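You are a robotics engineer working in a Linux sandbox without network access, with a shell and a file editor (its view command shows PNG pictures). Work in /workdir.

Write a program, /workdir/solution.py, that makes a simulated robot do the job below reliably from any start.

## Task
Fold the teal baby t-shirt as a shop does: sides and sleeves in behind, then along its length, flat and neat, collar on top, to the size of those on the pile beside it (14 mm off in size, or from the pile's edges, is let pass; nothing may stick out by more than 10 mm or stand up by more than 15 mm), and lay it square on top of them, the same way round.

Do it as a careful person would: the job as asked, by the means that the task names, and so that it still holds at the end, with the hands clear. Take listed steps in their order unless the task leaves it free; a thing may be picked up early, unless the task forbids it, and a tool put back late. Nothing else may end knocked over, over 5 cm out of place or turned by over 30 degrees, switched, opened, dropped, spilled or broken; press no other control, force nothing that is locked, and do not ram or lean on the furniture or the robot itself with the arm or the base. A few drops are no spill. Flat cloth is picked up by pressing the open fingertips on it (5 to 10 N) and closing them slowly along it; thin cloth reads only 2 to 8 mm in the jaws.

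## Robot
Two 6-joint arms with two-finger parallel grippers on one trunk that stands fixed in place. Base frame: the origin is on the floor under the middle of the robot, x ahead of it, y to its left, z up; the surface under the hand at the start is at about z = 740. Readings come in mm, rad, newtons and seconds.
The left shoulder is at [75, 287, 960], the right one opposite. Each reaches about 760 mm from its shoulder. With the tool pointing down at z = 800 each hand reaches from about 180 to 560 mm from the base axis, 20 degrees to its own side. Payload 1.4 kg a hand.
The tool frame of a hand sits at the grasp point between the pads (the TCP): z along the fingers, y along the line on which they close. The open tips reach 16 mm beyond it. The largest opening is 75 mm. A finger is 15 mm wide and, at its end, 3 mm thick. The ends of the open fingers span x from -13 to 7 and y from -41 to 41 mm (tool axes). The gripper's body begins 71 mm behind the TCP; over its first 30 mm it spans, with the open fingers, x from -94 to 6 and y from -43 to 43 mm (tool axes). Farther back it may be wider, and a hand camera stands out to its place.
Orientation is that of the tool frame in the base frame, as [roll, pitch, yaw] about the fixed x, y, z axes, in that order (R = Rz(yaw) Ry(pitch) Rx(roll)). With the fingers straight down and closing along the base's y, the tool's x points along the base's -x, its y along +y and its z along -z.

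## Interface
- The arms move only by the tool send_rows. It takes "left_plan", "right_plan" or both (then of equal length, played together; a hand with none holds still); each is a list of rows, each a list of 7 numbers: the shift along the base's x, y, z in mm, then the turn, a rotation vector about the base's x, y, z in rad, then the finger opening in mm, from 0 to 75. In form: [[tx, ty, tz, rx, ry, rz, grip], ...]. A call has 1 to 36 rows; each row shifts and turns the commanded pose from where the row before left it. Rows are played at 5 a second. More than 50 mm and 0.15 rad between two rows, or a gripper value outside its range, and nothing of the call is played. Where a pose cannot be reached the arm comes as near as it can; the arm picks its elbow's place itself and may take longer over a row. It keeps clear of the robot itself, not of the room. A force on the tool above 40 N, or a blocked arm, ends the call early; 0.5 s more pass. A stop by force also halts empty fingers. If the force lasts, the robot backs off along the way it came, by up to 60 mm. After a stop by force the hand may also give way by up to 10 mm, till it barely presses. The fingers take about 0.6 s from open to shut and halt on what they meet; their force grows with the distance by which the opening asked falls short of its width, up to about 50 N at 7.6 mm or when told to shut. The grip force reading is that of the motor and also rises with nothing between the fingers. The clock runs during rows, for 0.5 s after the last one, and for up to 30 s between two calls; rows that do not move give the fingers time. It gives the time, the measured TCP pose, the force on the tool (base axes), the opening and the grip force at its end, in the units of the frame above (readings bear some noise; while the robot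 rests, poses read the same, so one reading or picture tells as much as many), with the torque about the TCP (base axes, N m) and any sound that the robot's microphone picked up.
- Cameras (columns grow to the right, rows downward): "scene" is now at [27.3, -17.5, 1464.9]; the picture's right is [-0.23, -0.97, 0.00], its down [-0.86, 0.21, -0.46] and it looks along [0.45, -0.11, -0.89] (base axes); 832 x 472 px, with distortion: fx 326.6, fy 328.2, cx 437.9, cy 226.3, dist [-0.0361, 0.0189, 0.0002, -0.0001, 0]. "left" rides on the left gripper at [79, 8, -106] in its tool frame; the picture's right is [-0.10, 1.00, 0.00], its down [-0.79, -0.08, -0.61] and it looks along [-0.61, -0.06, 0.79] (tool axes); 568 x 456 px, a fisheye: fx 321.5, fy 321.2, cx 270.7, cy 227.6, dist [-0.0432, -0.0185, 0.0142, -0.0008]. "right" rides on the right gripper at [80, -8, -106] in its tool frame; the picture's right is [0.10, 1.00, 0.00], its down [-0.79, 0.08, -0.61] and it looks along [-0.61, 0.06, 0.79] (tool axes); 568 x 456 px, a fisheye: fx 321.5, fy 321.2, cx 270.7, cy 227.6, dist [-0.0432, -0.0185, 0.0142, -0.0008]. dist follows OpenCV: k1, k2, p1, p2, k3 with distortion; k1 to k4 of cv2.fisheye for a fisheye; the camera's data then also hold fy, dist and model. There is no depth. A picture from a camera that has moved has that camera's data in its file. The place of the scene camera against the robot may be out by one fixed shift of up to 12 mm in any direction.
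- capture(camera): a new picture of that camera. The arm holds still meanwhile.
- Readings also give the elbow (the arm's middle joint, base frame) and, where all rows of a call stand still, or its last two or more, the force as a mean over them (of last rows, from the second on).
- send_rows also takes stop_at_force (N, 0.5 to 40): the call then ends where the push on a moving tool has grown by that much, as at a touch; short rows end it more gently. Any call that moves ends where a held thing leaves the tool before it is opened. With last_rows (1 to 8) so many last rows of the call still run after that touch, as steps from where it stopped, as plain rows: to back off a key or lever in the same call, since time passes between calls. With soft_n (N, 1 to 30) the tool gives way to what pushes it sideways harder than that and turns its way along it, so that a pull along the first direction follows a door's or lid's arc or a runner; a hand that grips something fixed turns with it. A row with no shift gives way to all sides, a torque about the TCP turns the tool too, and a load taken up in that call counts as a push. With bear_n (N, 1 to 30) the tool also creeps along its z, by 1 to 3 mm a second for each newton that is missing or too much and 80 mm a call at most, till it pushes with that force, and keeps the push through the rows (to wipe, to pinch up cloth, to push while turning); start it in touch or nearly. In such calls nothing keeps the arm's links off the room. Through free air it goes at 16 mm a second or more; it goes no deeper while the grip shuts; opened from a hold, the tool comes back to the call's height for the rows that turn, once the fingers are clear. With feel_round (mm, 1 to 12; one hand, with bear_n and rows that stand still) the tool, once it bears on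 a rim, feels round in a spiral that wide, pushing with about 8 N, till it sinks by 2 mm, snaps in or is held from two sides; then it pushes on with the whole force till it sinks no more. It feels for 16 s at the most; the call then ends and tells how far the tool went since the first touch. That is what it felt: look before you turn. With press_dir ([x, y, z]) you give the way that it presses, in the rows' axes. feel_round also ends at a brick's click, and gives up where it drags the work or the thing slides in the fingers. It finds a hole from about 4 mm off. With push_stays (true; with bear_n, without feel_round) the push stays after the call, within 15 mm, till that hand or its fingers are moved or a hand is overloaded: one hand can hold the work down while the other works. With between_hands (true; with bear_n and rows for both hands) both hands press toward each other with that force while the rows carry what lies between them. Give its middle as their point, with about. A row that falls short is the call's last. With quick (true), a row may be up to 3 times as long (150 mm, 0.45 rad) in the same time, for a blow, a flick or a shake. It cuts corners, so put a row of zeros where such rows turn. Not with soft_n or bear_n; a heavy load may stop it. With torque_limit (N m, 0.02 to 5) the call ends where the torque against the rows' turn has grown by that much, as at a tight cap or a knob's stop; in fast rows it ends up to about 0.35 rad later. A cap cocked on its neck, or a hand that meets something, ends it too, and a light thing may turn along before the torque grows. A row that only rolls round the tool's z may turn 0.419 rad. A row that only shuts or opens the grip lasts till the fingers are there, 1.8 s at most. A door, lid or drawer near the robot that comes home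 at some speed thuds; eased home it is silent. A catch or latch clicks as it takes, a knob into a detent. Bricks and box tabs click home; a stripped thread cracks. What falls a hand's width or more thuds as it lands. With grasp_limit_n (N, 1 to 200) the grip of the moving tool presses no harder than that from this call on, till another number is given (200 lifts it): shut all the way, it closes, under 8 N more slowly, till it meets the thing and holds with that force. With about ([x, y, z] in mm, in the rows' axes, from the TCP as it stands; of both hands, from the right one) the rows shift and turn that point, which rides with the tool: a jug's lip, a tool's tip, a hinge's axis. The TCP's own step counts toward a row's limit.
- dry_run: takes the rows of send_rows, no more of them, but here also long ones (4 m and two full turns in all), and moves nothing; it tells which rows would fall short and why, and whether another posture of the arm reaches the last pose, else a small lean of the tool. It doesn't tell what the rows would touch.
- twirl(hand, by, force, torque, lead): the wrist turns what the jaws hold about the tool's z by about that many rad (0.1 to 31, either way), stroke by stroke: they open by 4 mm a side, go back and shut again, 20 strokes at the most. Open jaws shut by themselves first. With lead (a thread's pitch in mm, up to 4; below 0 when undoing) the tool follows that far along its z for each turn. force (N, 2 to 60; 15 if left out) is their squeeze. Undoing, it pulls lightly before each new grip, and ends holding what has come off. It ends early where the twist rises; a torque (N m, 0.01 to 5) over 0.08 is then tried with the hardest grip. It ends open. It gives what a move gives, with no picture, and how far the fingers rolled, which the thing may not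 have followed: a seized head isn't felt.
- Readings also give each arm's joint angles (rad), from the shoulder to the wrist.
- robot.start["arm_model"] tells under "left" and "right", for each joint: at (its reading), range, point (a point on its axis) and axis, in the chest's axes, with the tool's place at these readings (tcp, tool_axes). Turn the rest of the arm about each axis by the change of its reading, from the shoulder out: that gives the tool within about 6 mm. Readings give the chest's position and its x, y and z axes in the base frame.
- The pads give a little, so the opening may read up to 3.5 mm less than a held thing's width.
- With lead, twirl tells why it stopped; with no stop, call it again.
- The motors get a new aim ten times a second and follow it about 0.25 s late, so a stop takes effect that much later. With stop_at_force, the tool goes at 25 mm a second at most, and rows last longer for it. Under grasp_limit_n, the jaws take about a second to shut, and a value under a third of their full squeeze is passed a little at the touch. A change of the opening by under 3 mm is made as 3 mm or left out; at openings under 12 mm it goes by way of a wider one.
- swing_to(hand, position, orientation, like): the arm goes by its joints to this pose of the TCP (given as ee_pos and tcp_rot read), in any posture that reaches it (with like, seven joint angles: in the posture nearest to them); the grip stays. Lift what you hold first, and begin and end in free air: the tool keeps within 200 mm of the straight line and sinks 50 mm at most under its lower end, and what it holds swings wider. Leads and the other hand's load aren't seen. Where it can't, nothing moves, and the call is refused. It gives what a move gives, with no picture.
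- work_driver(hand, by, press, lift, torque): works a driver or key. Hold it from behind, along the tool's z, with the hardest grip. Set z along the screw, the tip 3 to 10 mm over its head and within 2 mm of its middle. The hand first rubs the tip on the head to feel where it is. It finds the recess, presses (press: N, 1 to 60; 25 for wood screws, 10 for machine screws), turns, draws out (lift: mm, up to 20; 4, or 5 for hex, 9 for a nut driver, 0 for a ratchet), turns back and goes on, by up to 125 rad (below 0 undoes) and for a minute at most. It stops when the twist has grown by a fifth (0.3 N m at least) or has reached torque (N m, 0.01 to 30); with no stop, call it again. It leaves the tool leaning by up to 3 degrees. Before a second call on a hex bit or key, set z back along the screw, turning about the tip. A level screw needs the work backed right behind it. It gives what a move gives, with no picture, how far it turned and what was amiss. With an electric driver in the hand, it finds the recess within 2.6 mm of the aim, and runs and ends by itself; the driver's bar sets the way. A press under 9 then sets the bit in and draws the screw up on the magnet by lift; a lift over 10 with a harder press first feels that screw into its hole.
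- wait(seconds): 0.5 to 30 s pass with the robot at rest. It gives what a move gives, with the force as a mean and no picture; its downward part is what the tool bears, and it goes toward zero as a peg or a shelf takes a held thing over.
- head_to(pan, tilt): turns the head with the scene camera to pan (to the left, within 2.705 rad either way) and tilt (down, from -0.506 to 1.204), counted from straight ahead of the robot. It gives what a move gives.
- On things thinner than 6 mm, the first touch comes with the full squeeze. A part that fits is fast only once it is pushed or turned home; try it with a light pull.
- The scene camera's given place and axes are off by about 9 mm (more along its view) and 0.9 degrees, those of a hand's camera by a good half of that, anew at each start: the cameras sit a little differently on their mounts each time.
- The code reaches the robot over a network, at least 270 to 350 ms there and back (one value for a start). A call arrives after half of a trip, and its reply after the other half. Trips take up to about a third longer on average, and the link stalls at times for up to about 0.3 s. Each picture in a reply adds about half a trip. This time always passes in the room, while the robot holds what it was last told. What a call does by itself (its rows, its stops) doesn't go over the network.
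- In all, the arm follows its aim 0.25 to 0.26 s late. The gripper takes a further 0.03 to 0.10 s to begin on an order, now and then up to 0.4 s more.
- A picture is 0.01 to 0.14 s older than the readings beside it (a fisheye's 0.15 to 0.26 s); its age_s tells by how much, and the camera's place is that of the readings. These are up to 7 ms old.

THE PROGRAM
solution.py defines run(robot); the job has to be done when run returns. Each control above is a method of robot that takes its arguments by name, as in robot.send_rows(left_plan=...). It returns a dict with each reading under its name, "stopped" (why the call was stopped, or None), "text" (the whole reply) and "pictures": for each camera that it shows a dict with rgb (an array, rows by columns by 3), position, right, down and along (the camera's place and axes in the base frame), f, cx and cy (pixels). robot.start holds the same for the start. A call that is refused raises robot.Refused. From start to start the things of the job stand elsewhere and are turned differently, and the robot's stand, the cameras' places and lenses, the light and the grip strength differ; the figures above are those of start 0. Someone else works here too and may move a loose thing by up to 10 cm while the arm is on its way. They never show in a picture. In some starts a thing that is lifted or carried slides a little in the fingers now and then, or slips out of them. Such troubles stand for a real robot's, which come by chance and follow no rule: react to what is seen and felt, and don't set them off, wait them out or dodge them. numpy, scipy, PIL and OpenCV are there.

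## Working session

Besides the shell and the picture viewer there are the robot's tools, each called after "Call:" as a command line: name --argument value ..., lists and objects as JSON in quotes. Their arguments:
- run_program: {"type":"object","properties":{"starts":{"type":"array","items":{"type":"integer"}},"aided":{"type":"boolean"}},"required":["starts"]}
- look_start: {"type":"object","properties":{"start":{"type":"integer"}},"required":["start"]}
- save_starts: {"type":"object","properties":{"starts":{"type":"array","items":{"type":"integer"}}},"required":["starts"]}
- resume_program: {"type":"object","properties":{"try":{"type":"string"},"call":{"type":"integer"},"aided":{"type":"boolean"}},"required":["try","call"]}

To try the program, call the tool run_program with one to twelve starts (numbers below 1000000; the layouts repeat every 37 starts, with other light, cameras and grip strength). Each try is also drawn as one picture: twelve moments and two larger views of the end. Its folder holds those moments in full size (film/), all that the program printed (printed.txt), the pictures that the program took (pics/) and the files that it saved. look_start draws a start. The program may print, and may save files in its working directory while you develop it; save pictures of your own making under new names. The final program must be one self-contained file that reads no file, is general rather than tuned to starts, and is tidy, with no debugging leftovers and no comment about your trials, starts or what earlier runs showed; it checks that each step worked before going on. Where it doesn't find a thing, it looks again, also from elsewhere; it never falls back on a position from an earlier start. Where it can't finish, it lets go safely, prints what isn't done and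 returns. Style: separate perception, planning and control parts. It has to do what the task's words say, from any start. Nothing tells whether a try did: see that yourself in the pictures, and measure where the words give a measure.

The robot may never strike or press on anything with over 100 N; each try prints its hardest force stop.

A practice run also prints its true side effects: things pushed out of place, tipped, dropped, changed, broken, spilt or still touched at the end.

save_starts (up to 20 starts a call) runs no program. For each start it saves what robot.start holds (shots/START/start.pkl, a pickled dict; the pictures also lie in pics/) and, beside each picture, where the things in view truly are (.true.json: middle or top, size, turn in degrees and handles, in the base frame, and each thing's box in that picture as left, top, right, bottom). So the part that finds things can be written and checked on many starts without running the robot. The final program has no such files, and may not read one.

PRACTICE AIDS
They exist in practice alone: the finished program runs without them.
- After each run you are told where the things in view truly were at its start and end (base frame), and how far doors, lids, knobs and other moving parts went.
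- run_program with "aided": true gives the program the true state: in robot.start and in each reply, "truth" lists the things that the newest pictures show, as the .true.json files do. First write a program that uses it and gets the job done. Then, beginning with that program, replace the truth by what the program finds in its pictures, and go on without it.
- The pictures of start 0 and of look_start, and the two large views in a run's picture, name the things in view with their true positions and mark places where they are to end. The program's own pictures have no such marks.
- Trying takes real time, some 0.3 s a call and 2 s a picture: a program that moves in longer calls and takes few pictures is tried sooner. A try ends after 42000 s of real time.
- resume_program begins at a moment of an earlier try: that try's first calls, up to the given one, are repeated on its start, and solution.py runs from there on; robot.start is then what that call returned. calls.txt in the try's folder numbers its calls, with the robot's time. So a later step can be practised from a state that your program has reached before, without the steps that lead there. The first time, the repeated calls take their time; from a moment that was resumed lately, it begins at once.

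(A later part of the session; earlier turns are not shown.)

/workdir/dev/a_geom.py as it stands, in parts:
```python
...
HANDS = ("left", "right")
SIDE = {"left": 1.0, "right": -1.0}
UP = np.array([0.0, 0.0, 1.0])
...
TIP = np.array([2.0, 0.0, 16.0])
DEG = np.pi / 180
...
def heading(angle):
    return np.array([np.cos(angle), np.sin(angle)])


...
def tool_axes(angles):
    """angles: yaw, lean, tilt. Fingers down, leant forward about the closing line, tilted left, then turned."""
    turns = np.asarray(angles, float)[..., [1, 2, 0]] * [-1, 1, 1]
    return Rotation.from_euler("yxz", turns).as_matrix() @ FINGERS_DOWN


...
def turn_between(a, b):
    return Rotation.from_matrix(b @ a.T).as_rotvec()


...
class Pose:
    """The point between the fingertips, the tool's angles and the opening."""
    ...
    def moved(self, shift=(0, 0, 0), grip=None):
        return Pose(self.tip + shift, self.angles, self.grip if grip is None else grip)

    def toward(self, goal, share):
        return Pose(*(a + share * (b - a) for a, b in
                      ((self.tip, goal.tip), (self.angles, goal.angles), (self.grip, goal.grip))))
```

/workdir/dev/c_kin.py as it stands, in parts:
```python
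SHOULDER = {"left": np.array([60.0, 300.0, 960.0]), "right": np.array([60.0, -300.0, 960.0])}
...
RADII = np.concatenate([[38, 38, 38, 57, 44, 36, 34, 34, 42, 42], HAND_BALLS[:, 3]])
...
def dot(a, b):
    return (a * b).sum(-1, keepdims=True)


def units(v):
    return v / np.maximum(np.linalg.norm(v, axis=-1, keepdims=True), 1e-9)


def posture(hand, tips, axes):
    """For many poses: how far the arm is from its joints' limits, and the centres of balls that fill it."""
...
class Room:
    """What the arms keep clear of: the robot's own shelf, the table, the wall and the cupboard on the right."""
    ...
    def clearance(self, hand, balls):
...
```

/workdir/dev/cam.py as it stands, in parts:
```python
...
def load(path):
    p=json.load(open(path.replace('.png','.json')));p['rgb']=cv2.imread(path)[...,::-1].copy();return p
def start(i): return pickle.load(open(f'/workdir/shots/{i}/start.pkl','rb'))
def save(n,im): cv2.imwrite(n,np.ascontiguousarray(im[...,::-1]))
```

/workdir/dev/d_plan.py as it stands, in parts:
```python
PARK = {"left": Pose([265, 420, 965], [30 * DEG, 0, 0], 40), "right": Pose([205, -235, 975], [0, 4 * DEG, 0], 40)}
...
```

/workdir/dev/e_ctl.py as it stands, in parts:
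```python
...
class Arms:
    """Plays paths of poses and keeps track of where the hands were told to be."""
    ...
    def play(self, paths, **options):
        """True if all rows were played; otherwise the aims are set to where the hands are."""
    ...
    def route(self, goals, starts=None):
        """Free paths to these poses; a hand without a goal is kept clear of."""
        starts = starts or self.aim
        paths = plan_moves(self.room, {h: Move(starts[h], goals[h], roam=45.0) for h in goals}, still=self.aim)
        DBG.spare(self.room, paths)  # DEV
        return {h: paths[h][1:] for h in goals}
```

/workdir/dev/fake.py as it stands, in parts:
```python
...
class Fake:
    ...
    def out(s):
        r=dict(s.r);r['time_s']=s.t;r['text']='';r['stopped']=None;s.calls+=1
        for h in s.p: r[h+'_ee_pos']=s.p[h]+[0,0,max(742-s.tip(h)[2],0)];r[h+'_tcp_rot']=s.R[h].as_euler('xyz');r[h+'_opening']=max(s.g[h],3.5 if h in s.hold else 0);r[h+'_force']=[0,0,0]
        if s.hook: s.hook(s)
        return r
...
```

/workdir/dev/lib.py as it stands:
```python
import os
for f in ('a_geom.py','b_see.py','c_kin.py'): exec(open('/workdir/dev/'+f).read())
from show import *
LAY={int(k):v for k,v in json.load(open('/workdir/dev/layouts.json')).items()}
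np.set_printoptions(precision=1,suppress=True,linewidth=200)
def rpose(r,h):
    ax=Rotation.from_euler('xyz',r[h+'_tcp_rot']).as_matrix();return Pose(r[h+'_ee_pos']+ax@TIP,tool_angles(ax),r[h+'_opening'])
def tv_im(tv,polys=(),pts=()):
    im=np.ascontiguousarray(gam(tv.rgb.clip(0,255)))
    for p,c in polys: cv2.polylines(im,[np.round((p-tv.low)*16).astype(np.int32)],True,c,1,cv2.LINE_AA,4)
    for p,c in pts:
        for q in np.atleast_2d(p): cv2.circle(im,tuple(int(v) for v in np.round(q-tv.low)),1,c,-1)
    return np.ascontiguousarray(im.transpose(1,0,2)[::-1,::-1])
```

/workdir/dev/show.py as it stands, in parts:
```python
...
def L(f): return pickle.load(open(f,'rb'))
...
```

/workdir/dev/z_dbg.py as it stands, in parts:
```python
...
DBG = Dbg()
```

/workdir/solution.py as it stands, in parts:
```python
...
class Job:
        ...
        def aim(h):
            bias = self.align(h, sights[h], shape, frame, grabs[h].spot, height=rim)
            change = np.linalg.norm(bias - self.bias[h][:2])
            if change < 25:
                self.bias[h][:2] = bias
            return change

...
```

```bash
cd /workdir; grep -h "^shift" runs/012_start*/log.txt | cut -c1-200; ls -d runs/012_start*; cat runs/012_start2/log.txt | cut -c1-220 | head -24; cat dev/fitcol2.py | head -60; cat dev/x_probe.py
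```

```text
shift [-13.1   6.7   2.9] F [265.9 -33. ] -1.3 edges [ 743 -312] pile [484.2 308.6] -7.3
shift [-4.   2.8  5.4] F [189.6  30.6] 0.6 edges [ 678 -208] pile [375.4 383.8] -26.7
shift [14.  20.1  5.4] F [179.4 -12.6] -3.5 edges [ 614 -274] pile [308.  359.6] -14.9
shift [7.9 0.1 4.1] F [286.1  31.5] 4.8 edges [ 675 -201] pile [344.9 363.8] 23.3
shift [14.6  1.6  8.4] F [275.4 -86. ] 6.6 edges [ 711 -312] pile [466.5 316.4] 10.5
shift [ 4.9 -0.  14.1] F [175.9 -64.5] 2.0 edges [ 620 -304] pile [384.9 282. ] 22.4
shift [-13.5 -17.9  22.2] F [348.2  63.1] -4.5 edges [ 791 -184] pile [433.8 409.6] -10.5
shift [-2.5 13.6  6.7] F [300.2 113.8] -4.4 edges [ 775 -168] pile [446.  465.6] 6.0
shift [-12.9 -10.7  17.2] F [231.5  10.8] -1.9 edges [ 688 -240] pile [369.8 335.8] -3.5
shift [-16.1 -11.7  17. ] F [332.7  54.2] -4.6 edges [ 788 -188] pile [543.6 414.8] -6.9
shift [-0.1 -0.2  3.6] F [238.8  35.5] 0.3 edges [ 675 -203] pile [405.3 389.5] 33.1
shift [-15.6  -5.   12.2] F [174.1 -12.1] 4.5 edges [ 644 -247] pile [406.2 351.5] 28.4
runs/012_start0
runs/012_start1
runs/012_start11
runs/012_start12
runs/012_start14
runs/012_start2
runs/012_start23
runs/012_start24
runs/012_start3
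runs/012_start30
runs/012_start6
runs/012_start9
{'cuff': (252, 184), 'corner': (26, 117), 'crease': (76, 81), 'end': (15, 14), 'arch': 0.42, 'sweep': 22, 'style': ((7, 1, 7), (0, 1, 7)), 'hin': 15, 'foot': 19, 'hems': (4, 0.1, 9), 'hem': 344, 'tilt': 36, 'deep': 32, '
 t3.9 w11 n9 |l tip [263 419 966] err [-2 -0.8 0.7] r[0 0 0] F [-4 -2 -2] op 40.0 |r tip [ 205 -234 975] err [-0.4 0.6 0 ] r[-0 0 0] F [2 2 2] op 40.0 
   TRUE start {'centre': [362, -51, 742], 'top_z': 749, 'own_corners': [[184, -192, 742], [175, 77, 745], [442, 161, 743], [456, -257, 743]], 'lies_open': 1, 'neck': [522, -45, 742]}
   TRUE pile [388.0, 292.0, 770.0] -68.0
 t8.3 w25 n13 |l tip [371 93 772] err [0.3 0.5 1.3] r[-0 -0 -0] F [ 2 -0 1] op 40.0 
   offset left [-2.7 -3.6]
   align left [ 4.9 -0. ] turn 0.1 share 100 scale 97 z 1.0
shift [ 4.9 -0.  14.1] F [175.9 -64.5] 2.0 edges [ 620 -304] pile [384.9 282. ] 22.4
slide [63.6  0.   0. ] {'48/0': 74, '48/25': 58, '63/0': 50, '63/25': 65}
 t13.1 w52 n11 |l tip [484 -59 756] err [-1.5 -0.7 1 ] r[-0 0 0] F [-4 6 2] op 24.1 
 t16.3 w127 n21 stop_at_force |l tip [493 -61 755] err [ 7.4 -3.1 28.6] r[-1 -2 1] F [ 1 -3 2] op 24.1 stopped in row 11 (left hand): the force on the tool changed by as much as was asked; the commanded pose now lies on 
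      ["stopped in row 11 (left hand): the force on the tool changed by as much as was asked; the commanded pose now lies on the row's line, as far along as the tool got"]
 t18.8 w184 n21 stop_at_force |l tip [497 -62 755] err [11.1 -4 28.9] r[-1 -3 1] F [ 3 -6 1] op 24.1 stopped in row 8 (left hand): the force on the tool changed by as much as was asked; the commanded pose now lies on the
      ["stopped in row 8 (left hand): the force on the tool changed by as much as was asked; the commanded pose now lies on the row's line, as far along as the tool got"]
 t21.9 w234 n12 bear_n,press_dir |l tip [568 -65 754] err [ 3.2 -2.6 -0.8] r[-1 -1 0] F [-9 7 6] op 24.1 
 t26.2 w257 n18 |l tip [262 420 961] err [-2.6 0.3 -3.9] r[-0 1 -0] F [-4 -3 -2] op 40.0 
   TRUE slid {'centre': [442, -59, 742], 'top_z': 749, 'own_corners': [[264, -198, 742], [257, 69, 744], [522, 151, 742], [533, -265, 741]], 'lies_open': 1, 'neck': [603, -55, 742]}
   TRUE pile [388.0, 292.0, 770.0] -68.0
slid [81.  -6.3] -0.4 81.1
side left spare 7.0 [array([10., -3., -7.]), array([-14.,  20., -25.]), array([27.,  0.,  0.]), array([-23.,   3.,  19.])]
 t34.6 w279 n14 |l tip [466 149 813] err [-35.7 14.8 47.4] r[ 2 10 -1] F [-2 0 -1] op 26.1 |r tip [271 58 788] err [-1.5 -3.6 23.6] r[ 0 -0 -1] F [ 2 5 -1] op 29.0 stopped in row 13 (left hand): the arm was blocked (fore
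      ['the left forearm leant on something, up to 539 N', 'hardest press of base, trunk or arm so far: 538 N', 'stops so far: 1', 'stopped in row 13 (left hand): the arm was blocked (forearm on something outside); the c
Traceback (most recent call last):
  File "solution.py", line 928, in run
exec(open('a_geom.py').read()+open('c_kin.py').read())
import pickle,glob,re
np.set_printoptions(precision=0,suppress=True,linewidth=150)
home = {'left': Pose([290, 300, 900], tool_axes(0), 0), 'right': Pose([270, -180, 900], tool_axes(0), 0)};body=[];pair=[];free=[]
for f in glob.glob('../runs/006_*/probe.pkl'):
    for paths,text in pickle.load(open(f,'rb')):
      for h,v in paths.items():
        P=[Pose(t,a,0) for t,a in v];o=other(h)
        m=re.findall(h+r' hand would fall short[^(]*\(row (\d+): ([^;]*); short by ([\d.]+)',text)
        if not m:
            if 'fall short' not in text and h=='left': free+=[{a:Pose(*paths[a][k],0) for a in paths} for k in (35,)]
            continue
        k,why=int(m[0][0]),m[0][1]
        if k==1: continue
        Q=P[k-2].toward(P[k-1],.3)
        if 'body' in why and h=='left': body.append(Q)
        elif 'other' in why: pair.append({h:Q,o:Pose(*paths[o][k-2],0).toward(Pose(*paths[o][k-1],0),.3)}) if len(paths)==2 else 0
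print(len(body),len(pair),len(free))
def frames(h,p):
    _,pts,_=posture(h,p)
    sh=pts[0]-(pts[1]-pts[0]);el=pts[3];wr=pts[8];kn=pts[9]
    def fr(o,d):
        d=unit(d);t=unit(np.cross(UP,np.append((kn-SHOULDER[h])[:2],0)));return o,np.array([d,t,np.cross(d,t)]).T
    return [fr(sh,el-sh),fr(el,wr-el),fr(wr,kn-wr),(p.tcp,p.axes)]
S=[(0,66,0,0,38),(0,132,0,0,38),(0,200,0,0,38),(0,264,0,0,55),(1,70,0,40,40),(1,120,0,25,34),(1,165,0,15,34),(1,210,0,10,34),(2,0,0,0,42),(2,70,0,0,35),(2,70,0,40,35),
(3,-44,0,-135,35),(3,-20,28,-88,24),(3,-20,-28,-88,24),(3,-70,28,-88,24),(3,-70,-28,-88,24),(3,82,0,-110,20),(3,45,0,-118,12),(3,10,0,-125,12),(3,-15,0,-45,22),(3,-3,0,-5,12)]
link=np.array([s[0] for s in S]);S0=np.array([s[1:] for s in S],float)
def pack(L): return np.array([[f[0] for f in x] for x in L]),np.array([[f[1] for f in x] for x in L])
FB=pack([frames('left',p) for p in body]);FL=pack([frames('left',p['left']) for p in pair]);FR=pack([frames('right',p['right']) for p in pair])
fp=[p for p in free if len(p)==2];GL=pack([frames('left',p['left']) for p in fp]);GR=pack([frames('right',p['right']) for p in fp]);GB=pack([frames('left',p['left']) for p in free if len(p)==1])
def pts(F,S): return F[0][:,link]+np.einsum('nkij,kj->nki',F[1][:,link],S[:,:3])
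def gap(A,B,S): return (np.linalg.norm(pts(A,S)[:,:,None]-pts(B,S)[:,None],axis=3)-S[:,3][:,None]-S[:,3]).min((1,2))
def plate(F,S,b):
    p=pts(F,S)[:,8:];d=np.linalg.norm(np.maximum(np.stack([p[...,0]-b[0],np.abs(p[...,1])-b[3],np.maximum(p[...,2]-b[2],b[1]-p[...,2])],-1),0),axis=2)
    c=np.hypot(np.hypot(p[...,0]-60,p[...,1]-300),np.maximum(p[...,2]-b[5],0))-b[4]
    up=(np.linalg.norm(p[:,3:,None]-pts(F,S)[:,None,:3],axis=3)-S[:3,3]-S[11:,3][:,None]).min((1,2))
    return np.minimum((np.minimum(d,c)-S[8:,3]).min(1),up)
b0=np.array([160,860,890,400,45,970.])
def res(x,rep=False):
    S=x[6:].reshape(-1,4);b=x[:6]
    r=[plate(FB,S,b),gap(FL,FR,S),np.minimum(gap(GL,GR,S),0),np.minimum(plate(GB,S,b),0)]
    if rep:
        for a in r: print(len(a),np.percentile(a,[0,5,25,50,75,95,100]))
    return np.concatenate(r+[((S-S0)*[.4,.4,.4,.7]).ravel(),(b-b0)*.05])
def which(A,B):
    D=np.linalg.norm(pts(A,S0)[:,:,None]-pts(B,S0)[:,None],axis=3)-S0[:,3][:,None]-S0[:,3]
    return D
for n,D in (('hit',which(FL,FR)),('free',which(GL,GR))):
  for a in range(4):
    for b in range(a,4):
        d=np.minimum(D[:,link==a][:,:,link==b].min((1,2)),D[:,link==b][:,:,link==a].min((1,2)));
        if a>0:print(n,a,b,np.percentile(d,[0,5,25,50,75,100]))
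raise SystemExit
x0=np.r_[b0,S0.ravel()];res(x0,True)
x=least_squares(res,x0,loss='soft_l1',f_scale=5,max_nfev=60).x;res(x,True);print(x[:6]);print(np.c_[link,x[6:].reshape(-1,4)].round().astype(int).tolist())


def run(robot):
    import pickle
    arms = Arms(robot)
    rng = np.random.default_rng(int(abs(robot.start['left_ee_pos'][0]) * 10))
    home = {"left": Pose([290, 300, 900], tool_axes(0), 0), "right": Pose([270, -180, 900], tool_axes(0), 0)}
    arms.through({h: [home[h]] for h in HANDS})
    log = []
    def rows(h, path):
        last = arms.aim[h]; out = []
        for p in path:
            out.append([*(p.tcp - last.tcp), *turn_between(last.axes, p.axes), p.grip]); last = p
        return np.array(out).tolist()
    def rnd(h):
        return tool_axes(rng.uniform(-100, 100) * DEG - SIDE[h] * .4, rng.uniform(-20, 35) * DEG, rng.uniform(-35, 35) * DEG)
    n = 0
    while n < 90:
        if n % 2 == 0:
            h = 'left'
            p = Pose([350, rng.uniform(-20, 480), rng.choice([742, 760, 800, rng.uniform(745, 960)])], rnd(h), 0)
            paths = {h: [p.moved([-7 * k, 0, 0]) for k in range(36)]}
        else:
            c = np.array([rng.uniform(300, 500), rng.uniform(-100, 100), 770]); a = rng.uniform(10, 170) * DEG; d = np.append(heading(a), rng.uniform(-.1, .1))
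            paths = {}
            for h in HANDS:
                p = Pose(c, rnd(h), 0)
                paths[h] = [p.moved(SIDE[h] * d * (160 - 4.5 * k)) for k in range(36)]
            if gap_between(*[posture(h, paths[h][0]) for h in HANDS]) < 30: continue
        if min(posture(h, paths[h][k])[0] for h in paths for k in (0, 10, 20, 28)) < 0: continue
        if min(posture(h, paths[h][0])[1][:, 0][-7:].min() for h in paths) < 200: continue
        try:
            r = robot.dry_run(**{h + '_plan': rows(h, paths[h]) for h in paths})
        except robot.Refused as e:
            print('refused', e); n += 1; continue
        if n < 3: print(r)
        log.append(({h: [(p.tip, p.axes) for p in paths[h]] for h in paths}, r['text'])); n += 1
    pickle.dump(log, open('probe.pkl', 'wb')); print(time.time() - DBG.t0)
```

View /workdir/runs/012_start2/film.png

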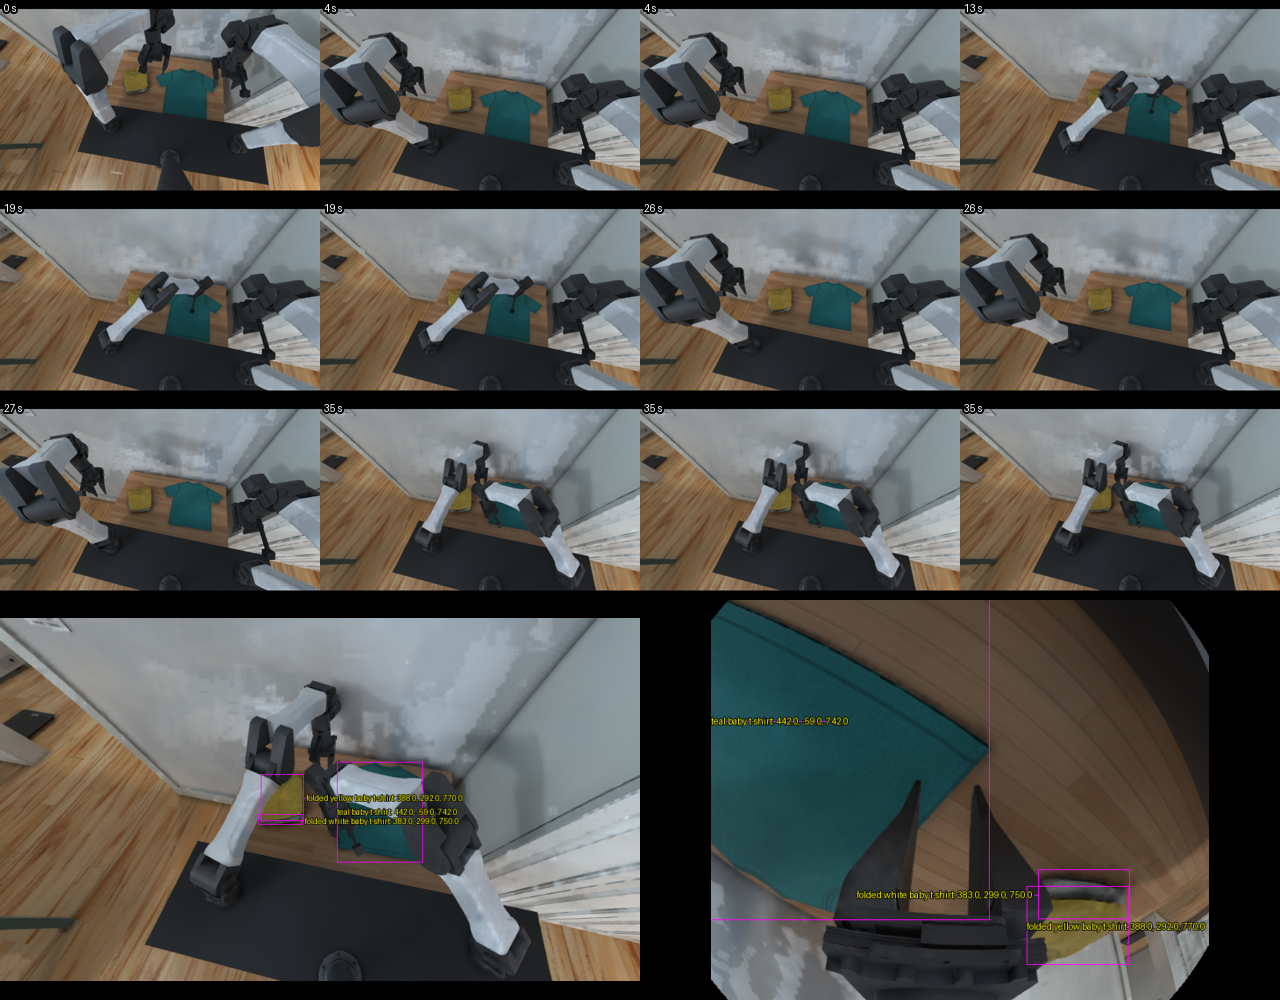

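```bash
cd /workdir/dev; head -c 1500 ../runs/012_start24/calls.txt; cat > t.py <<'E'
from lib import *
import re
num=r'\[([^\]]*)\]'
# stop configurations: (start, {hand:(tip, aim angles, err rot)})
cases={24:{'left':([562,290,787],[17,7,0],[0,0,0]),'right':([317,225,795],[48,36,0],[-1,1,-2])},
 6:{'left':([518,264,793],[21,-1,0],[0,0,0]),'right':([290,190,787],[33,17,0],[0,0,0])},
 30:{'left':([585,228,786],[13,13,-4],[1,0,-1]),'right':([344,151,804],[29,26,0],[-1,2,-3])},
 2:{'left':([466,149,813],[10,-3,-7],[2,10,-1]),'right':([271,58,788],[27,0,0],[0,0,-1])}}
N='u1 u2 u3 elb f1 f2 f3 f4 wr kn cam arm mot b1 b2 b3 b4 fin tip'.split()
for s,c in cases.items():
    B={}
    for h,(tip,a,e) in c.items():
        ax=Rotation.from_rotvec(np.array(e)*DEG).as_matrix()@tool_axes(np.array(a)*DEG)
        B[h]=posture(h,np.array([tip],float),ax[None])[1][0]
    D=np.linalg.norm(B['left'][:,None]-B['right'][None],axis=2)-RADII[:,None]-RADII
    o=np.dstack(np.unravel_index(np.argsort(D.ravel())[:5],D.shape))[0]
    print(s,[(N[i],N[j],round(D[i,j])) for i,j in o])
    print('   L',B['left'][[3,8,9,10]].round().tolist());print('   R',B['right'][[3,8,9,10]].round().tolist())
# nearest approach to the wall without contact
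res=[]
for f in glob.glob('/workdir/runs/0*_start*/snap*.pkl'):
    if int(f.split('/')[3][:3])<8: continue
    r=L(f)['reading'];s=int(f.split('start')[1].split('/')[0])
    if not r: continue
    far=LAY[s]['pivot'][0]+337
    for h in HANDS:
        p=rpose(r,h);b=posture(h,p.tip[None],p.axes[None])[1][0];g=far-b[:,0]-RADII
        res.append((round(g[:10].min()),N[g[:10].argmin()],round(b[g[:10].argmin(),2]),round(g[10:].min()),f[14:]))
for x in sorted(res)[:8]: print(x)
for x in sorted(res,key=lambda x:x[3])[:5]: print(x)
E
python3 t.py
```

```text
1 1.3 s head_to
2 3.2 s send_rows
3 3.7 s capture
4 7.6 s send_rows
5 8.0 s capture
6 13.1 s send_rows
24 [('u3', 'kn', 57), ('elb', 'kn', 60), ('u2', 'kn', 65), ('u3', 'mot', 66), ('elb', 'mot', 68)]
   L [[324.0, 298.0, 1061.0], [576.0, 297.0, 1047.0], [584.0, 297.0, 977.0], [460.0, 259.0, 913.0]]
   R [[157.0, -80.0, 1105.0], [255.0, 141.0, 1033.0], [270.0, 176.0, 974.0], [211.0, 115.0, 857.0]]
6 [('elb', 'wr', 34), ('u3', 'wr', 46), ('elb', 'kn', 52), ('u3', 'kn', 53), ('cam', 'b4', 61)]
   L [[315.0, 291.0, 1080.0], [565.0, 282.0, 1048.0], [564.0, 282.0, 978.0], [435.0, 232.0, 933.0]]
   R [[169.0, -61.0, 1063.0], [274.0, 168.0, 1046.0], [281.0, 184.0, 978.0], [183.0, 121.0, 892.0]]
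30 [('elb', 'kn', 54), ('elb', 'wr', 56), ('cam', 'b4', 65), ('cam', 'b3', 66), ('elb', 'mot', 70)]
   L [[319.0, 270.0, 1068.0], [569.0, 240.0, 1046.0], [585.0, 238.0, 977.0], [466.0, 209.0, 899.0]]
   R [[178.0, -97.0, 1113.0], [302.0, 116.0, 1059.0], [315.0, 137.0, 993.0], [219.0, 90.0, 894.0]]
2 [('cam', 'kn', 55), ('elb', 'wr', 57), ('cam', 'mot', 62), ('cam', 'b3', 75), ('cam', 'wr', 78)]
   L [[316.0, 234.0, 1059.0], [560.0, 170.0, 1053.0], [548.0, 173.0, 984.0], [406.0, 148.0, 967.0]]
   R [[181.0, -118.0, 1134.0], [312.0, 78.0, 1044.0], [312.0, 78.0, 974.0], [189.0, 18.0, 926.0]]
(18, 'wr', 984, 27, '012_start9/snap_06_shut_left.pkl')
(18, 'wr', 984, 27, '012_start9/snap_07_shut_right.pkl')
(18, 'wr', 984, 27, '012_start9/snap_08_pinched_scene.pkl')
(20, 'wr', 1009, 26, '012_start9/snap_04_hover_left.pkl')
(20, 'wr', 1009, 26, '012_start9/snap_05_hover_right.pkl')
(33, 'wr', 1015, 45, '009_start9/snap_24_hemheld_scene.pkl')
(33, 'wr', 1015, 45, '009_start9/snap_25_over_left.pkl')
(33, 'wr', 1015, 45, '009_start9/snap_26_over_right.pkl')
(73, 'kn', 919, 8, '009_start9/snap_03_slid_right.pkl')
(20, 'wr', 1009, 26, '012_start9/snap_05_hover_right.pkl')
(20, 'wr', 1009, 26, '012_start9/snap_04_hover_left.pkl')
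(18, 'wr', 984, 27, '012_start9/snap_07_shut_right.pkl')
(18, 'wr', 984, 27, '012_start9/snap_08_pinched_scene.pkl')
```

```bash
cd /workdir/dev; python3 - <<'E'
import pickle,glob
n=0
for f in glob.glob('../runs/006_*/probe.pkl'):
    L=pickle.load(open(f,'rb'));n+=len(L)
print(n)
for p,t in L[:12]:
    if 'other' in t: print(t[:600]);break
E
cat > x_probe2.py <<'E'


def run(robot):
    import pickle
    arms = Arms(robot); arms.room = Room(900, -600)
    rng = np.random.default_rng(int(abs(robot.start['left_ee_pos'][0]) * 10))
    U = rng.uniform
    arms.play(arms.route(PARK))
    log = []

    def rows(h, path):
        last = arms.aim[h]; out = []
        for p in path:
            out.append([*(p.tcp - last.tcp), *turn_between(last.axes, p.axes), p.grip]); last = p
        return np.array(out).tolist()

    def ok(h, path):
        slack, balls = posture(h, np.array([p.tip for p in path]), np.array([p.axes for p in path]))
        c = arms.room.clearance(h, balls)
        return np.minimum(slack, np.minimum(c[2], c[3])) > 3

    n = 0
    while n < 170:
        kind = n % 6
        if kind < 4:
            a = Pose([U(380, 620), U(-80, 300), U(745, 860)], np.array([U(-45, 35), U(-15, 45), U(-20, 20)]) * DEG, 20)
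            ang = np.array([U(-60, 60), U(-20, 40), U(-10, 35)]) * DEG
            target = a.tip + [-U(120, 280), U(-20, 120), 0]; target[2] = U(745, 830)
            d = np.append(heading(U(20, 130) * DEG), U(-.3, .3))
            pair = [[a] * 34, [Pose(target - d * (200 - 8 * k), ang, 20) for k in range(34)]]
            if kind % 2:
                pair = [[Pose(p.tip * [1, -1, 1], p.angles * [-1, 1, -1], 20) for p in q] for q in pair[::-1]]
        else:
            c = np.array([U(230, 520), U(-110, 110), 780]); d = np.append(heading((U(70, 110) if kind == 4 else U(10, 170)) * DEG), U(-.1, .1))
            pair = []
            for h in HANDS:
                ang = np.array([-SIDE[h] * U(60, 115), U(5, 40), U(-20, 20)] if kind == 4 else [U(-100, 100) - SIDE[h] * 20, U(-20, 35), U(-35, 35)]) * DEG
                pair.append([Pose(c + SIDE[h] * d * (160 - 4.5 * k), ang, 20) for k in range(34)])
        paths = dict(zip(HANDS, pair))
        good = ok('left', pair[0]) & ok('right', pair[1])
        A = [posture(h, np.array([p.tip for p in paths[h]]), np.array([p.axes for p in paths[h]]))[1] for h in HANDS]
        gap = (np.linalg.norm(A[0][:, :, None] - A[1][:, None], axis=3) - RADII[:, None] - RADII).min((1, 2))
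        use = np.flatnonzero(np.cumprod(good))
        if len(use) < 8 or gap[0] < 55 or gap[use].min() > 25:
            continue
        paths = {h: [p[0].moved([0, 0, 20])] + p[:len(use)] for h, p in paths.items()}
        try:
            r = robot.dry_run(**{h + '_plan': rows(h, paths[h]) for h in paths})
        except robot.Refused as e:
            n += 1; continue
        log.append(({h: [(p.tip, p.angles) for p in paths[h]] for h in paths}, r['text'])); n += 1
    pickle.dump(log, open('probe.pkl', 'wb')); print(len(log), round(time.time() - DBG.t0))
E
./mk.sh a_geom.py b_see.py c_kin.py d_plan.py e_ctl.py z_dbg.py x_probe2.py; cat >> fake.py <<'E'
E
python3 - <<'E'
import sys,os,time
sys.path.insert(0,'/workdir/dev');os.chdir('/workdir/dev')
from fake import *
os.chdir('/tmp');g={};exec(open('/workdir/solution.py').read(),g);f=Fake(0);f.dry_run=lambda **k:dict(text='');g['run'](f)
E
```

```text
360
left hand would fall short: row 33 (row 33: the arm would meet the other arm; short by 4.0 mm and 0.0 rad; another posture of the arm reaches the last pose)
built
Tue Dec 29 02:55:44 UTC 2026
170 5
```

Call:
run_program --starts '[0,3,5,14,20,24,30,33]' --aided true

```text
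start 0: the program ran to its end; ended at 64 s after 171 calls; force stops 0; side effects: none; picture: runs/013_start0/film.png
truly, at the start (base frame, mm): teal baby t-shirt middle [453.0, -36.0, 742.0], its own corners (two of the hem, then the upper outer ends) [[268.0, -168.0, 742.0], [273.0, 101.0, 745.0], [544.0, 171.0, 743.0], [537.0, -247.0, 743.0]], the middle of its top edge [613.0, -39.0, 742.0], 100% lying open; larder left door middle [398.0, -525.0, 998.0], turned to 0.0 degrees (shut 0.0, open 98.0); folded yellow baby t-shirt middle [490.0, 307.0, 770.0], turned -97.0 degrees; folded white baby t-shirt middle [487.0, 304.0, 750.0], turned -100.0 degrees
truly, at the end (base frame, mm): teal baby t-shirt middle [453.0, -36.0, 742.0], its own corners (two of the hem, then the upper outer ends) [[268.0, -168.0, 742.0], [273.0, 101.0, 745.0], [544.0, 171.0, 743.0], [537.0, -247.0, 743.0]], the middle of its top edge [613.0, -39.0, 742.0], 100% lying open; folded yellow baby t-shirt middle [490.0, 307.0, 770.0], turned -97.0 degrees; folded white baby t-shirt middle [487.0, 304.0, 750.0], turned -100.0 degrees; larder left door middle [398.0, -525.0, 998.0], turned to 0.0 degrees (shut 0.0, open 98.0)
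truly, parts that move: larder left door turns from 0 (shut) to 98 (open) degrees: 0 at the start, 0 to 0 on the way, 0 at the end
170 216

start 3: the program ran to its end; ended at 65 s after 171 calls; force stops 0; side effects: none; picture: runs/013_start3/film.png
truly, at the start (base frame, mm): teal baby t-shirt middle [417.0, 7.0, 742.0], its own corners (two of the hem, then the upper outer ends) [[229.0, -121.0, 742.0], [240.0, 148.0, 745.0], [512.0, 212.0, 743.0], [496.0, -206.0, 743.0]], the middle of its top edge [577.0, 0.0, 742.0], 100% lying open; folded yellow baby t-shirt middle [378.0, 339.0, 770.0], turned -94.0 degrees; folded white baby t-shirt middle [374.0, 338.0, 750.0], turned -96.0 degrees; larder left door middle [348.0, -475.0, 998.0], turned to 0.0 degrees (shut 0.0, open 98.0)
truly, at the end (base frame, mm): teal baby t-shirt middle [417.0, 7.0, 742.0], its own corners (two of the hem, then the upper outer ends) [[229.0, -121.0, 742.0], [240.0, 148.0, 745.0], [512.0, 212.0, 743.0], [496.0, -206.0, 743.0]], the middle of its top edge [577.0, 0.0, 742.0], 100% lying open; folded yellow baby t-shirt middle [378.0, 339.0, 770.0], turned -94.0 degrees; folded white baby t-shirt middle [374.0, 338.0, 750.0], turned -96.0 degrees; larder left door middle [348.0, -475.0, 998.0], turned to 0.0 degrees (shut 0.0, open 98.0)
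truly, parts that move: larder left door turns from 0 (shut) to 98 (open) degrees: 0 at the start, 0 to 0 on the way, 0 at the end
170 218

start 5: the program ran to its end; ended at 63 s after 171 calls; force stops 0; side effects: none; picture: runs/013_start5/film.png
truly, at the start (base frame, mm): teal baby t-shirt middle [533.0, 102.0, 742.0], its own corners (two of the hem, then the upper outer ends) [[343.0, -22.0, 742.0], [359.0, 246.0, 745.0], [632.0, 305.0, 743.0], [608.0, -112.0, 743.0]], the middle of its top edge [693.0, 92.0, 742.0], 100% lying open; larder left door middle [448.0, -375.0, 998.0], turned to 0.0 degrees (shut 0.0, open 98.0); folded yellow baby t-shirt middle [511.0, 472.0, 770.0], turned -78.0 degrees; folded white baby t-shirt middle [508.0, 480.0, 750.0], turned -80.0 degrees
truly, at the end (base frame, mm): teal baby t-shirt middle [533.0, 102.0, 742.0], its own corners (two of the hem, then the upper outer ends) [[343.0, -22.0, 742.0], [359.0, 246.0, 745.0], [632.0, 305.0, 743.0], [608.0, -112.0, 743.0]], the middle of its top edge [693.0, 92.0, 742.0], 100% lying open; larder left door middle [448.0, -375.0, 998.0], turned to 0.0 degrees (shut 0.0, open 98.0); folded yellow baby t-shirt middle [511.0, 472.0, 770.0], turned -78.0 degrees; folded white baby t-shirt middle [508.0, 480.0, 750.0], turned -80.0 degrees
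truly, parts that move: larder left door turns from 0 (shut) to 98 (open) degrees: 0 at the start, 0 to 0 on the way, 0 at the end
170 224

start 14: the program ran to its end; ended at 60 s after 171 calls; force stops 0; side effects: none; picture: runs/013_start14/film.png
truly, at the start (base frame, mm): teal baby t-shirt middle [460.0, -58.0, 742.0], its own corners (two of the hem, then the upper outer ends) [[295.0, -214.0, 742.0], [263.0, 54.0, 745.0], [521.0, 160.0, 743.0], [572.0, -255.0, 743.0]], the middle of its top edge [619.0, -38.0, 742.0], 100% lying open; folded yellow baby t-shirt middle [468.0, 322.0, 770.0], turned -79.0 degrees; folded white baby t-shirt middle [465.0, 330.0, 750.0], turned -81.0 degrees; larder left door middle [398.0, -525.0, 998.0], turned to 0.0 degrees (shut 0.0, open 98.0)
truly, at the end (base frame, mm): teal baby t-shirt middle [460.0, -58.0, 742.0], its own corners (two of the hem, then the upper outer ends) [[295.0, -214.0, 742.0], [263.0, 54.0, 745.0], [521.0, 160.0, 743.0], [572.0, -255.0, 743.0]], the middle of its top edge [619.0, -38.0, 742.0], 100% lying open; folded yellow baby t-shirt middle [468.0, 322.0, 770.0], turned -79.0 degrees; folded white baby t-shirt middle [465.0, 330.0, 750.0], turned -81.0 degrees; larder left door middle [398.0, -525.0, 998.0], turned to 0.0 degrees (shut 0.0, open 98.0)
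truly, parts that move: larder left door turns from 0 (shut) to 98 (open) degrees: 0 at the start, 0 to 0 on the way, 0 at the end
170 207

start 20: the program ran to its end; ended at 56 s after 171 calls; force stops 0; side effects: none; picture: runs/013_start20/film.png
truly, at the start (base frame, mm): teal baby t-shirt middle [497.0, 29.0, 742.0], its own corners (two of the hem, then the upper outer ends) [[316.0, -107.0, 742.0], [313.0, 162.0, 745.0], [583.0, 239.0, 743.0], [586.0, -180.0, 743.0]], the middle of its top edge [657.0, 30.0, 742.0], 100% lying open; folded yellow baby t-shirt middle [435.0, 351.0, 770.0], turned -78.0 degrees; folded white baby t-shirt middle [432.0, 360.0, 750.0], turned -81.0 degrees; larder left door middle [448.0, -425.0, 998.0], turned to 0.0 degrees (shut 0.0, open 98.0)
truly, at the end (base frame, mm): teal baby t-shirt middle [497.0, 29.0, 742.0], its own corners (two of the hem, then the upper outer ends) [[316.0, -107.0, 742.0], [313.0, 162.0, 745.0], [583.0, 239.0, 743.0], [586.0, -180.0, 743.0]], the middle of its top edge [657.0, 30.0, 742.0], 100% lying open; folded yellow baby t-shirt middle [435.0, 351.0, 770.0], turned -78.0 degrees; folded white baby t-shirt middle [432.0, 360.0, 750.0], turned -81.0 degrees; larder left door middle [448.0, -425.0, 998.0], turned to 0.0 degrees (shut 0.0, open 98.0)
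truly, parts that move: larder left door turns from 0 (shut) to 98 (open) degrees: 0 at the start, 0 to 0 on the way, 0 at the end
170 202

start 24: the program ran to its end; ended at 80 s after 171 calls; force stops 0; side effects: none; picture: runs/013_start24/film.png
truly, at the start (base frame, mm): teal baby t-shirt middle [488.0, 102.0, 742.0], its own corners (two of the hem, then the upper outer ends) [[295.0, -18.0, 742.0], [317.0, 250.0, 745.0], [592.0, 303.0, 743.0], [559.0, -114.0, 743.0]], the middle of its top edge [648.0, 89.0, 742.0], 100% lying open; larder left door middle [448.0, -375.0, 998.0], turned to 0.0 degrees (shut 0.0, open 98.0); folded yellow baby t-shirt middle [457.0, 469.0, 770.0], turned -84.0 degrees; folded white baby t-shirt middle [455.0, 475.0, 750.0], turned -86.0 degrees
truly, at the end (base frame, mm): teal baby t-shirt middle [488.0, 102.0, 742.0], its own corners (two of the hem, then the upper outer ends) [[295.0, -18.0, 742.0], [317.0, 250.0, 745.0], [592.0, 303.0, 743.0], [559.0, -114.0, 743.0]], the middle of its top edge [648.0, 89.0, 742.0], 100% lying open; larder left door middle [448.0, -375.0, 998.0], turned to 0.0 degrees (shut 0.0, open 98.0); folded yellow baby t-shirt middle [457.0, 469.0, 770.0], turned -84.0 degrees; folded white baby t-shirt middle [455.0, 475.0, 750.0], turned -86.0 degrees
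truly, parts that move: larder left door turns from 0 (shut) to 98 (open) degrees: 0 at the start, 0 to 0 on the way, 0 at the end
170 256

start 30: the program ran to its end; ended at 68 s after 171 calls; force stops 0; side effects: none; picture: runs/013_start30/film.png
truly, at the start (base frame, mm): teal baby t-shirt middle [522.0, 39.0, 742.0], its own corners (two of the hem, then the upper outer ends) [[330.0, -82.0, 742.0], [350.0, 186.0, 745.0], [624.0, 241.0, 743.0], [594.0, -176.0, 743.0]], the middle of its top edge [682.0, 27.0, 742.0], 100% lying open; folded yellow baby t-shirt middle [549.0, 410.0, 770.0], turned -95.0 degrees; larder left door middle [448.0, -425.0, 998.0], turned to 0.0 degrees (shut 0.0, open 98.0); folded white baby t-shirt middle [546.0, 409.0, 750.0], turned -98.0 degrees
truly, at the end (base frame, mm): teal baby t-shirt middle [522.0, 39.0, 742.0], its own corners (two of the hem, then the upper outer ends) [[330.0, -82.0, 742.0], [350.0, 186.0, 745.0], [624.0, 241.0, 743.0], [594.0, -176.0, 743.0]], the middle of its top edge [682.0, 27.0, 742.0], 100% lying open; larder left door middle [448.0, -425.0, 998.0], turned to 0.0 degrees (shut 0.0, open 98.0); folded yellow baby t-shirt middle [549.0, 410.0, 770.0], turned -95.0 degrees; folded white baby t-shirt middle [546.0, 409.0, 750.0], turned -98.0 degrees
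truly, parts that move: larder left door turns from 0 (shut) to 98 (open) degrees: 0 at the start, 0 to 0 on the way, 0 at the end
170 228

start 33: the program ran to its end; ended at 75 s after 171 calls; force stops 0; side effects: none; picture: runs/013_start33/film.png
truly, at the start (base frame, mm): teal baby t-shirt middle [457.0, -99.0, 742.0], its own corners (two of the hem, then the upper outer ends) [[277.0, -237.0, 742.0], [273.0, 33.0, 745.0], [541.0, 111.0, 743.0], [547.0, -307.0, 743.0]], the middle of its top edge [617.0, -97.0, 742.0], 100% lying open; folded yellow baby t-shirt middle [376.0, 248.0, 770.0], turned -84.0 degrees; folded white baby t-shirt middle [375.0, 254.0, 750.0], turned -86.0 degrees; larder left door middle [398.0, -575.0, 998.0], turned to 0.0 degrees (shut 0.0, open 98.0)
truly, at the end (base frame, mm): teal baby t-shirt middle [457.0, -99.0, 742.0], its own corners (two of the hem, then the upper outer ends) [[277.0, -237.0, 742.0], [273.0, 33.0, 745.0], [541.0, 111.0, 743.0], [547.0, -307.0, 743.0]], the middle of its top edge [617.0, -97.0, 742.0], 100% lying open; folded yellow baby t-shirt middle [376.0, 248.0, 770.0], turned -84.0 degrees; folded white baby t-shirt middle [375.0, 254.0, 750.0], turned -86.0 degrees; larder left door middle [398.0, -575.0, 998.0], turned to 0.0 degrees (shut 0.0, open 98.0)
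truly, parts that move: larder left door turns from 0 (shut) to 98 (open) degrees: 0 at the start, 0 to 0 on the way, 0 at the end
170 240
```

```bash
cd /workdir/dev; cat > fit3.py <<'E'
from lib import *
import re,collections
def links(hand,tips,axes):
    x,y,z=axes[:,:,0],axes[:,:,1],axes[:,:,2];tcp=tips-axes@TIP;knuckle=tcp-44*x-169.9*z
    out=units((knuckle-SHOULDER[hand])*[1,1,0]);across=np.cross(UP,out);link=units(z-dot(z,across)*across)
    wrist,shoulder=knuckle-70.4*link,SHOULDER[hand]+20*out
    slope=lambda v:np.arctan2(v[:,2:],dot(v,out))
    span=np.linalg.norm(wrist-shoulder,axis=1,keepdims=True)
    rise=slope(wrist-shoulder)+np.arccos(np.clip((264**2+span**2-252.3**2)/(2*264*span),-1,1))
    elbow=shoulder+264*(np.cos(rise)*out+np.sin(rise)*UP)
    fr=lambda d:np.stack([d,across,np.cross(d,across)],-1)
    return np.stack([shoulder,elbow,wrist,tcp],1),np.stack([fr(units(elbow-shoulder)),fr(units(wrist-elbow)),fr(link),axes],1)
hit=[];free=[];why=collections.Counter()
for f in glob.glob('../runs/013_*/probe.pkl'):
    for paths,text in pickle.load(open(f,'rb')):
        P={h:[Pose(t,a,0) for t,a in v] for h,v in paths.items()}
        m=[(int(a),b,float(c)) for a,b,c in re.findall(r'\(row (\d+): ([^;]*); short by ([\d.]+)',text)]
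        if not m:
            why['none' if 'fall short' not in text else text[:80]]+=1
            if 'fall short' not in text: free+=[{h:P[h][k] for h in P} for k in (-1,-4)]
            continue
        k,w,d=min(m);why[w,k<=2]+=1
        if k<=2: continue
        free.append({h:P[h][max(k-4,1)] for h in P})
        if 'other' in w:
            step=max(np.linalg.norm(P[h][k-1].tip-P[h][k-2].tip) for h in P)
            hit.append({h:P[h][k-2].toward(P[h][k-1],np.clip(1-d/step,0,1)*.6+.2) for h in P})
def pack(X): return [links(h,np.array([p[h].tip for p in X]),np.array([p[h].axes for p in X])) for h in HANDS]
H,Fr=pack(hit),pack(free)
if __name__=='__main__':
    print(why,len(hit),len(free))
    S=[(0,130,0,0,36),(0,200,0,0,38),(1,0,0,0,50),(1,30,30,30,35),(1,30,-30,30,35),(1,70,0,40,42),(1,120,0,25,34),(1,165,0,15,34),(1,210,0,10,34),(2,0,15,0,34),(2,0,-15,0,34),(2,70,0,0,36),(2,70,0,45,32),(2,70,0,-30,25),
    (3,-45,0,-141,36),(3,-11,25,-71,30),(3,-11,-25,-71,30),(3,-73,30,-79,26),(3,-73,-30,-79,26),(3,93,0,-122,20),(3,40,0,-120,12),(3,-8,0,-33,29),(3,3,0,5,12)]
    link=np.array([s[0] for s in S]);S0=np.array([s[1:] for s in S],float)
    def pts(F,S): return F[0][:,link]+np.einsum('nkij,kj->nki',F[1][:,link],S[:,:3])
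    def gap(X,S,jac=False):
        d=pts(X[0],S)[:,:,None]-pts(X[1],S)[:,None];n=np.linalg.norm(d,axis=3);D=(n-S[:,3][:,None]-S[:,3]).reshape(len(d),-1)
        a=D.argmin(1);r=np.arange(len(d));i,j=a//len(S),a%len(S)
        if not jac: return D[r,a],i,j
        u=d[r,i,j]/n[r,i,j][:,None];J=np.zeros((len(d),len(S),4))
        J[r,i,:3]+=np.einsum('ni,nij->nj',u,X[0][1][r,link[i]]);J[r,j,:3]-=np.einsum('ni,nij->nj',u,X[1][1][r,link[j]]);J[r,i,3]-=1;J[r,j,3]-=1
        return J.reshape(len(d),-1)
    W=np.tile([.15,.15,.15,.25],len(S))
    def res(x): S=x.reshape(-1,4);return np.r_[gap(H,S)[0],np.minimum(gap(Fr,S)[0],0),(x-S0.ravel())*W]
    def jac(x): S=x.reshape(-1,4);return np.vstack([gap(H,S,1),gap(Fr,S,1)*(gap(Fr,S)[0]<0)[:,None],np.diag(W)])
    pc=lambda a:np.percentile(a,[0,1,5,25,50,75,95,99,100])
    print(pc(gap(H,S0)[0]));rng=np.random.default_rng(0);best=None
    for t in range(14):
        x0=S0.ravel() if best is None else best.x+rng.normal(size=S0.size)*np.tile([7,7,7,2],len(S))
        r=least_squares(res,x0,jac,loss='soft_l1',f_scale=4,max_nfev=40)
        if best is None or r.cost<best.cost: best=r
    S=best.x.reshape(-1,4);g,i,j=gap(H,S);print(pc(g),pc(gap(Fr,S)[0]))
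    for k in range(len(S)): print(link[k],S[k].round(),(i==k).sum()+(j==k).sum())
    np.save('/tmp/S.npy',np.c_[link,S])
E
time python3 fit3.py
```

```text
Counter({('the arm would meet the other arm', False): 669, 'none': 664, ("the arm would meet the robot's body", True): 17, ("the arm would meet the robot's body", False): 8, ('the arm would meet the other arm', True): 1, ('joint 4 at its end (1 is at the shoulder)', True): 1}) 669 2005
[-49.6 -39.4 -30.5  -8.    9.   19.1  29.   32.7  37.3]
[-21.8 -14.8  -8.4  -1.2   2.6   7.9  17.3  23.   31.1] [-22.8 -12.6  -5.6   2.1   9.1  18.6  36.9  53.5  80.1]
0 [173.  -4.  13.  23.] 11
0 [ 209. -102.  -51.   16.] 13
1 [ 26.  11. -31.   1.] 11
1 [53. 14. 28. 29.] 24
1 [  96. -109.  -11.    3.] 9
1 [ 1. -2. 46. 52.] 18
1 [159.  23.  16.  11.] 33
1 [224.   1. -22.   3.] 26
1 [200.  -5.  26.   9.] 19
2 [-41.  41.  46.  13.] 96
2 [ -8. -38.  71.  12.] 111
2 [85. -1. 76. 10.] 93
2 [ 47.  -3. 123.  16.] 390
2 [29. -1. 10. 11.] 74
3 [ -43.   -1. -143.    9.] 59
3 [-55.  66. -58.   9.] 32
3 [-26. -58. -95.   5.] 23
3 [ -68.   69. -104.    7.] 37
3 [-79. -59. -83.   8.] 52
3 [  82.  -20. -165.   11.] 67
3 [  44.    3. -129.   12.] 83
3 [-79. -14. -37.   8.] 35
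3 [-21.  -4.  11.   5.] 22
real	2m4.511s
user	2m37.817s
sys	0m19.431s
```

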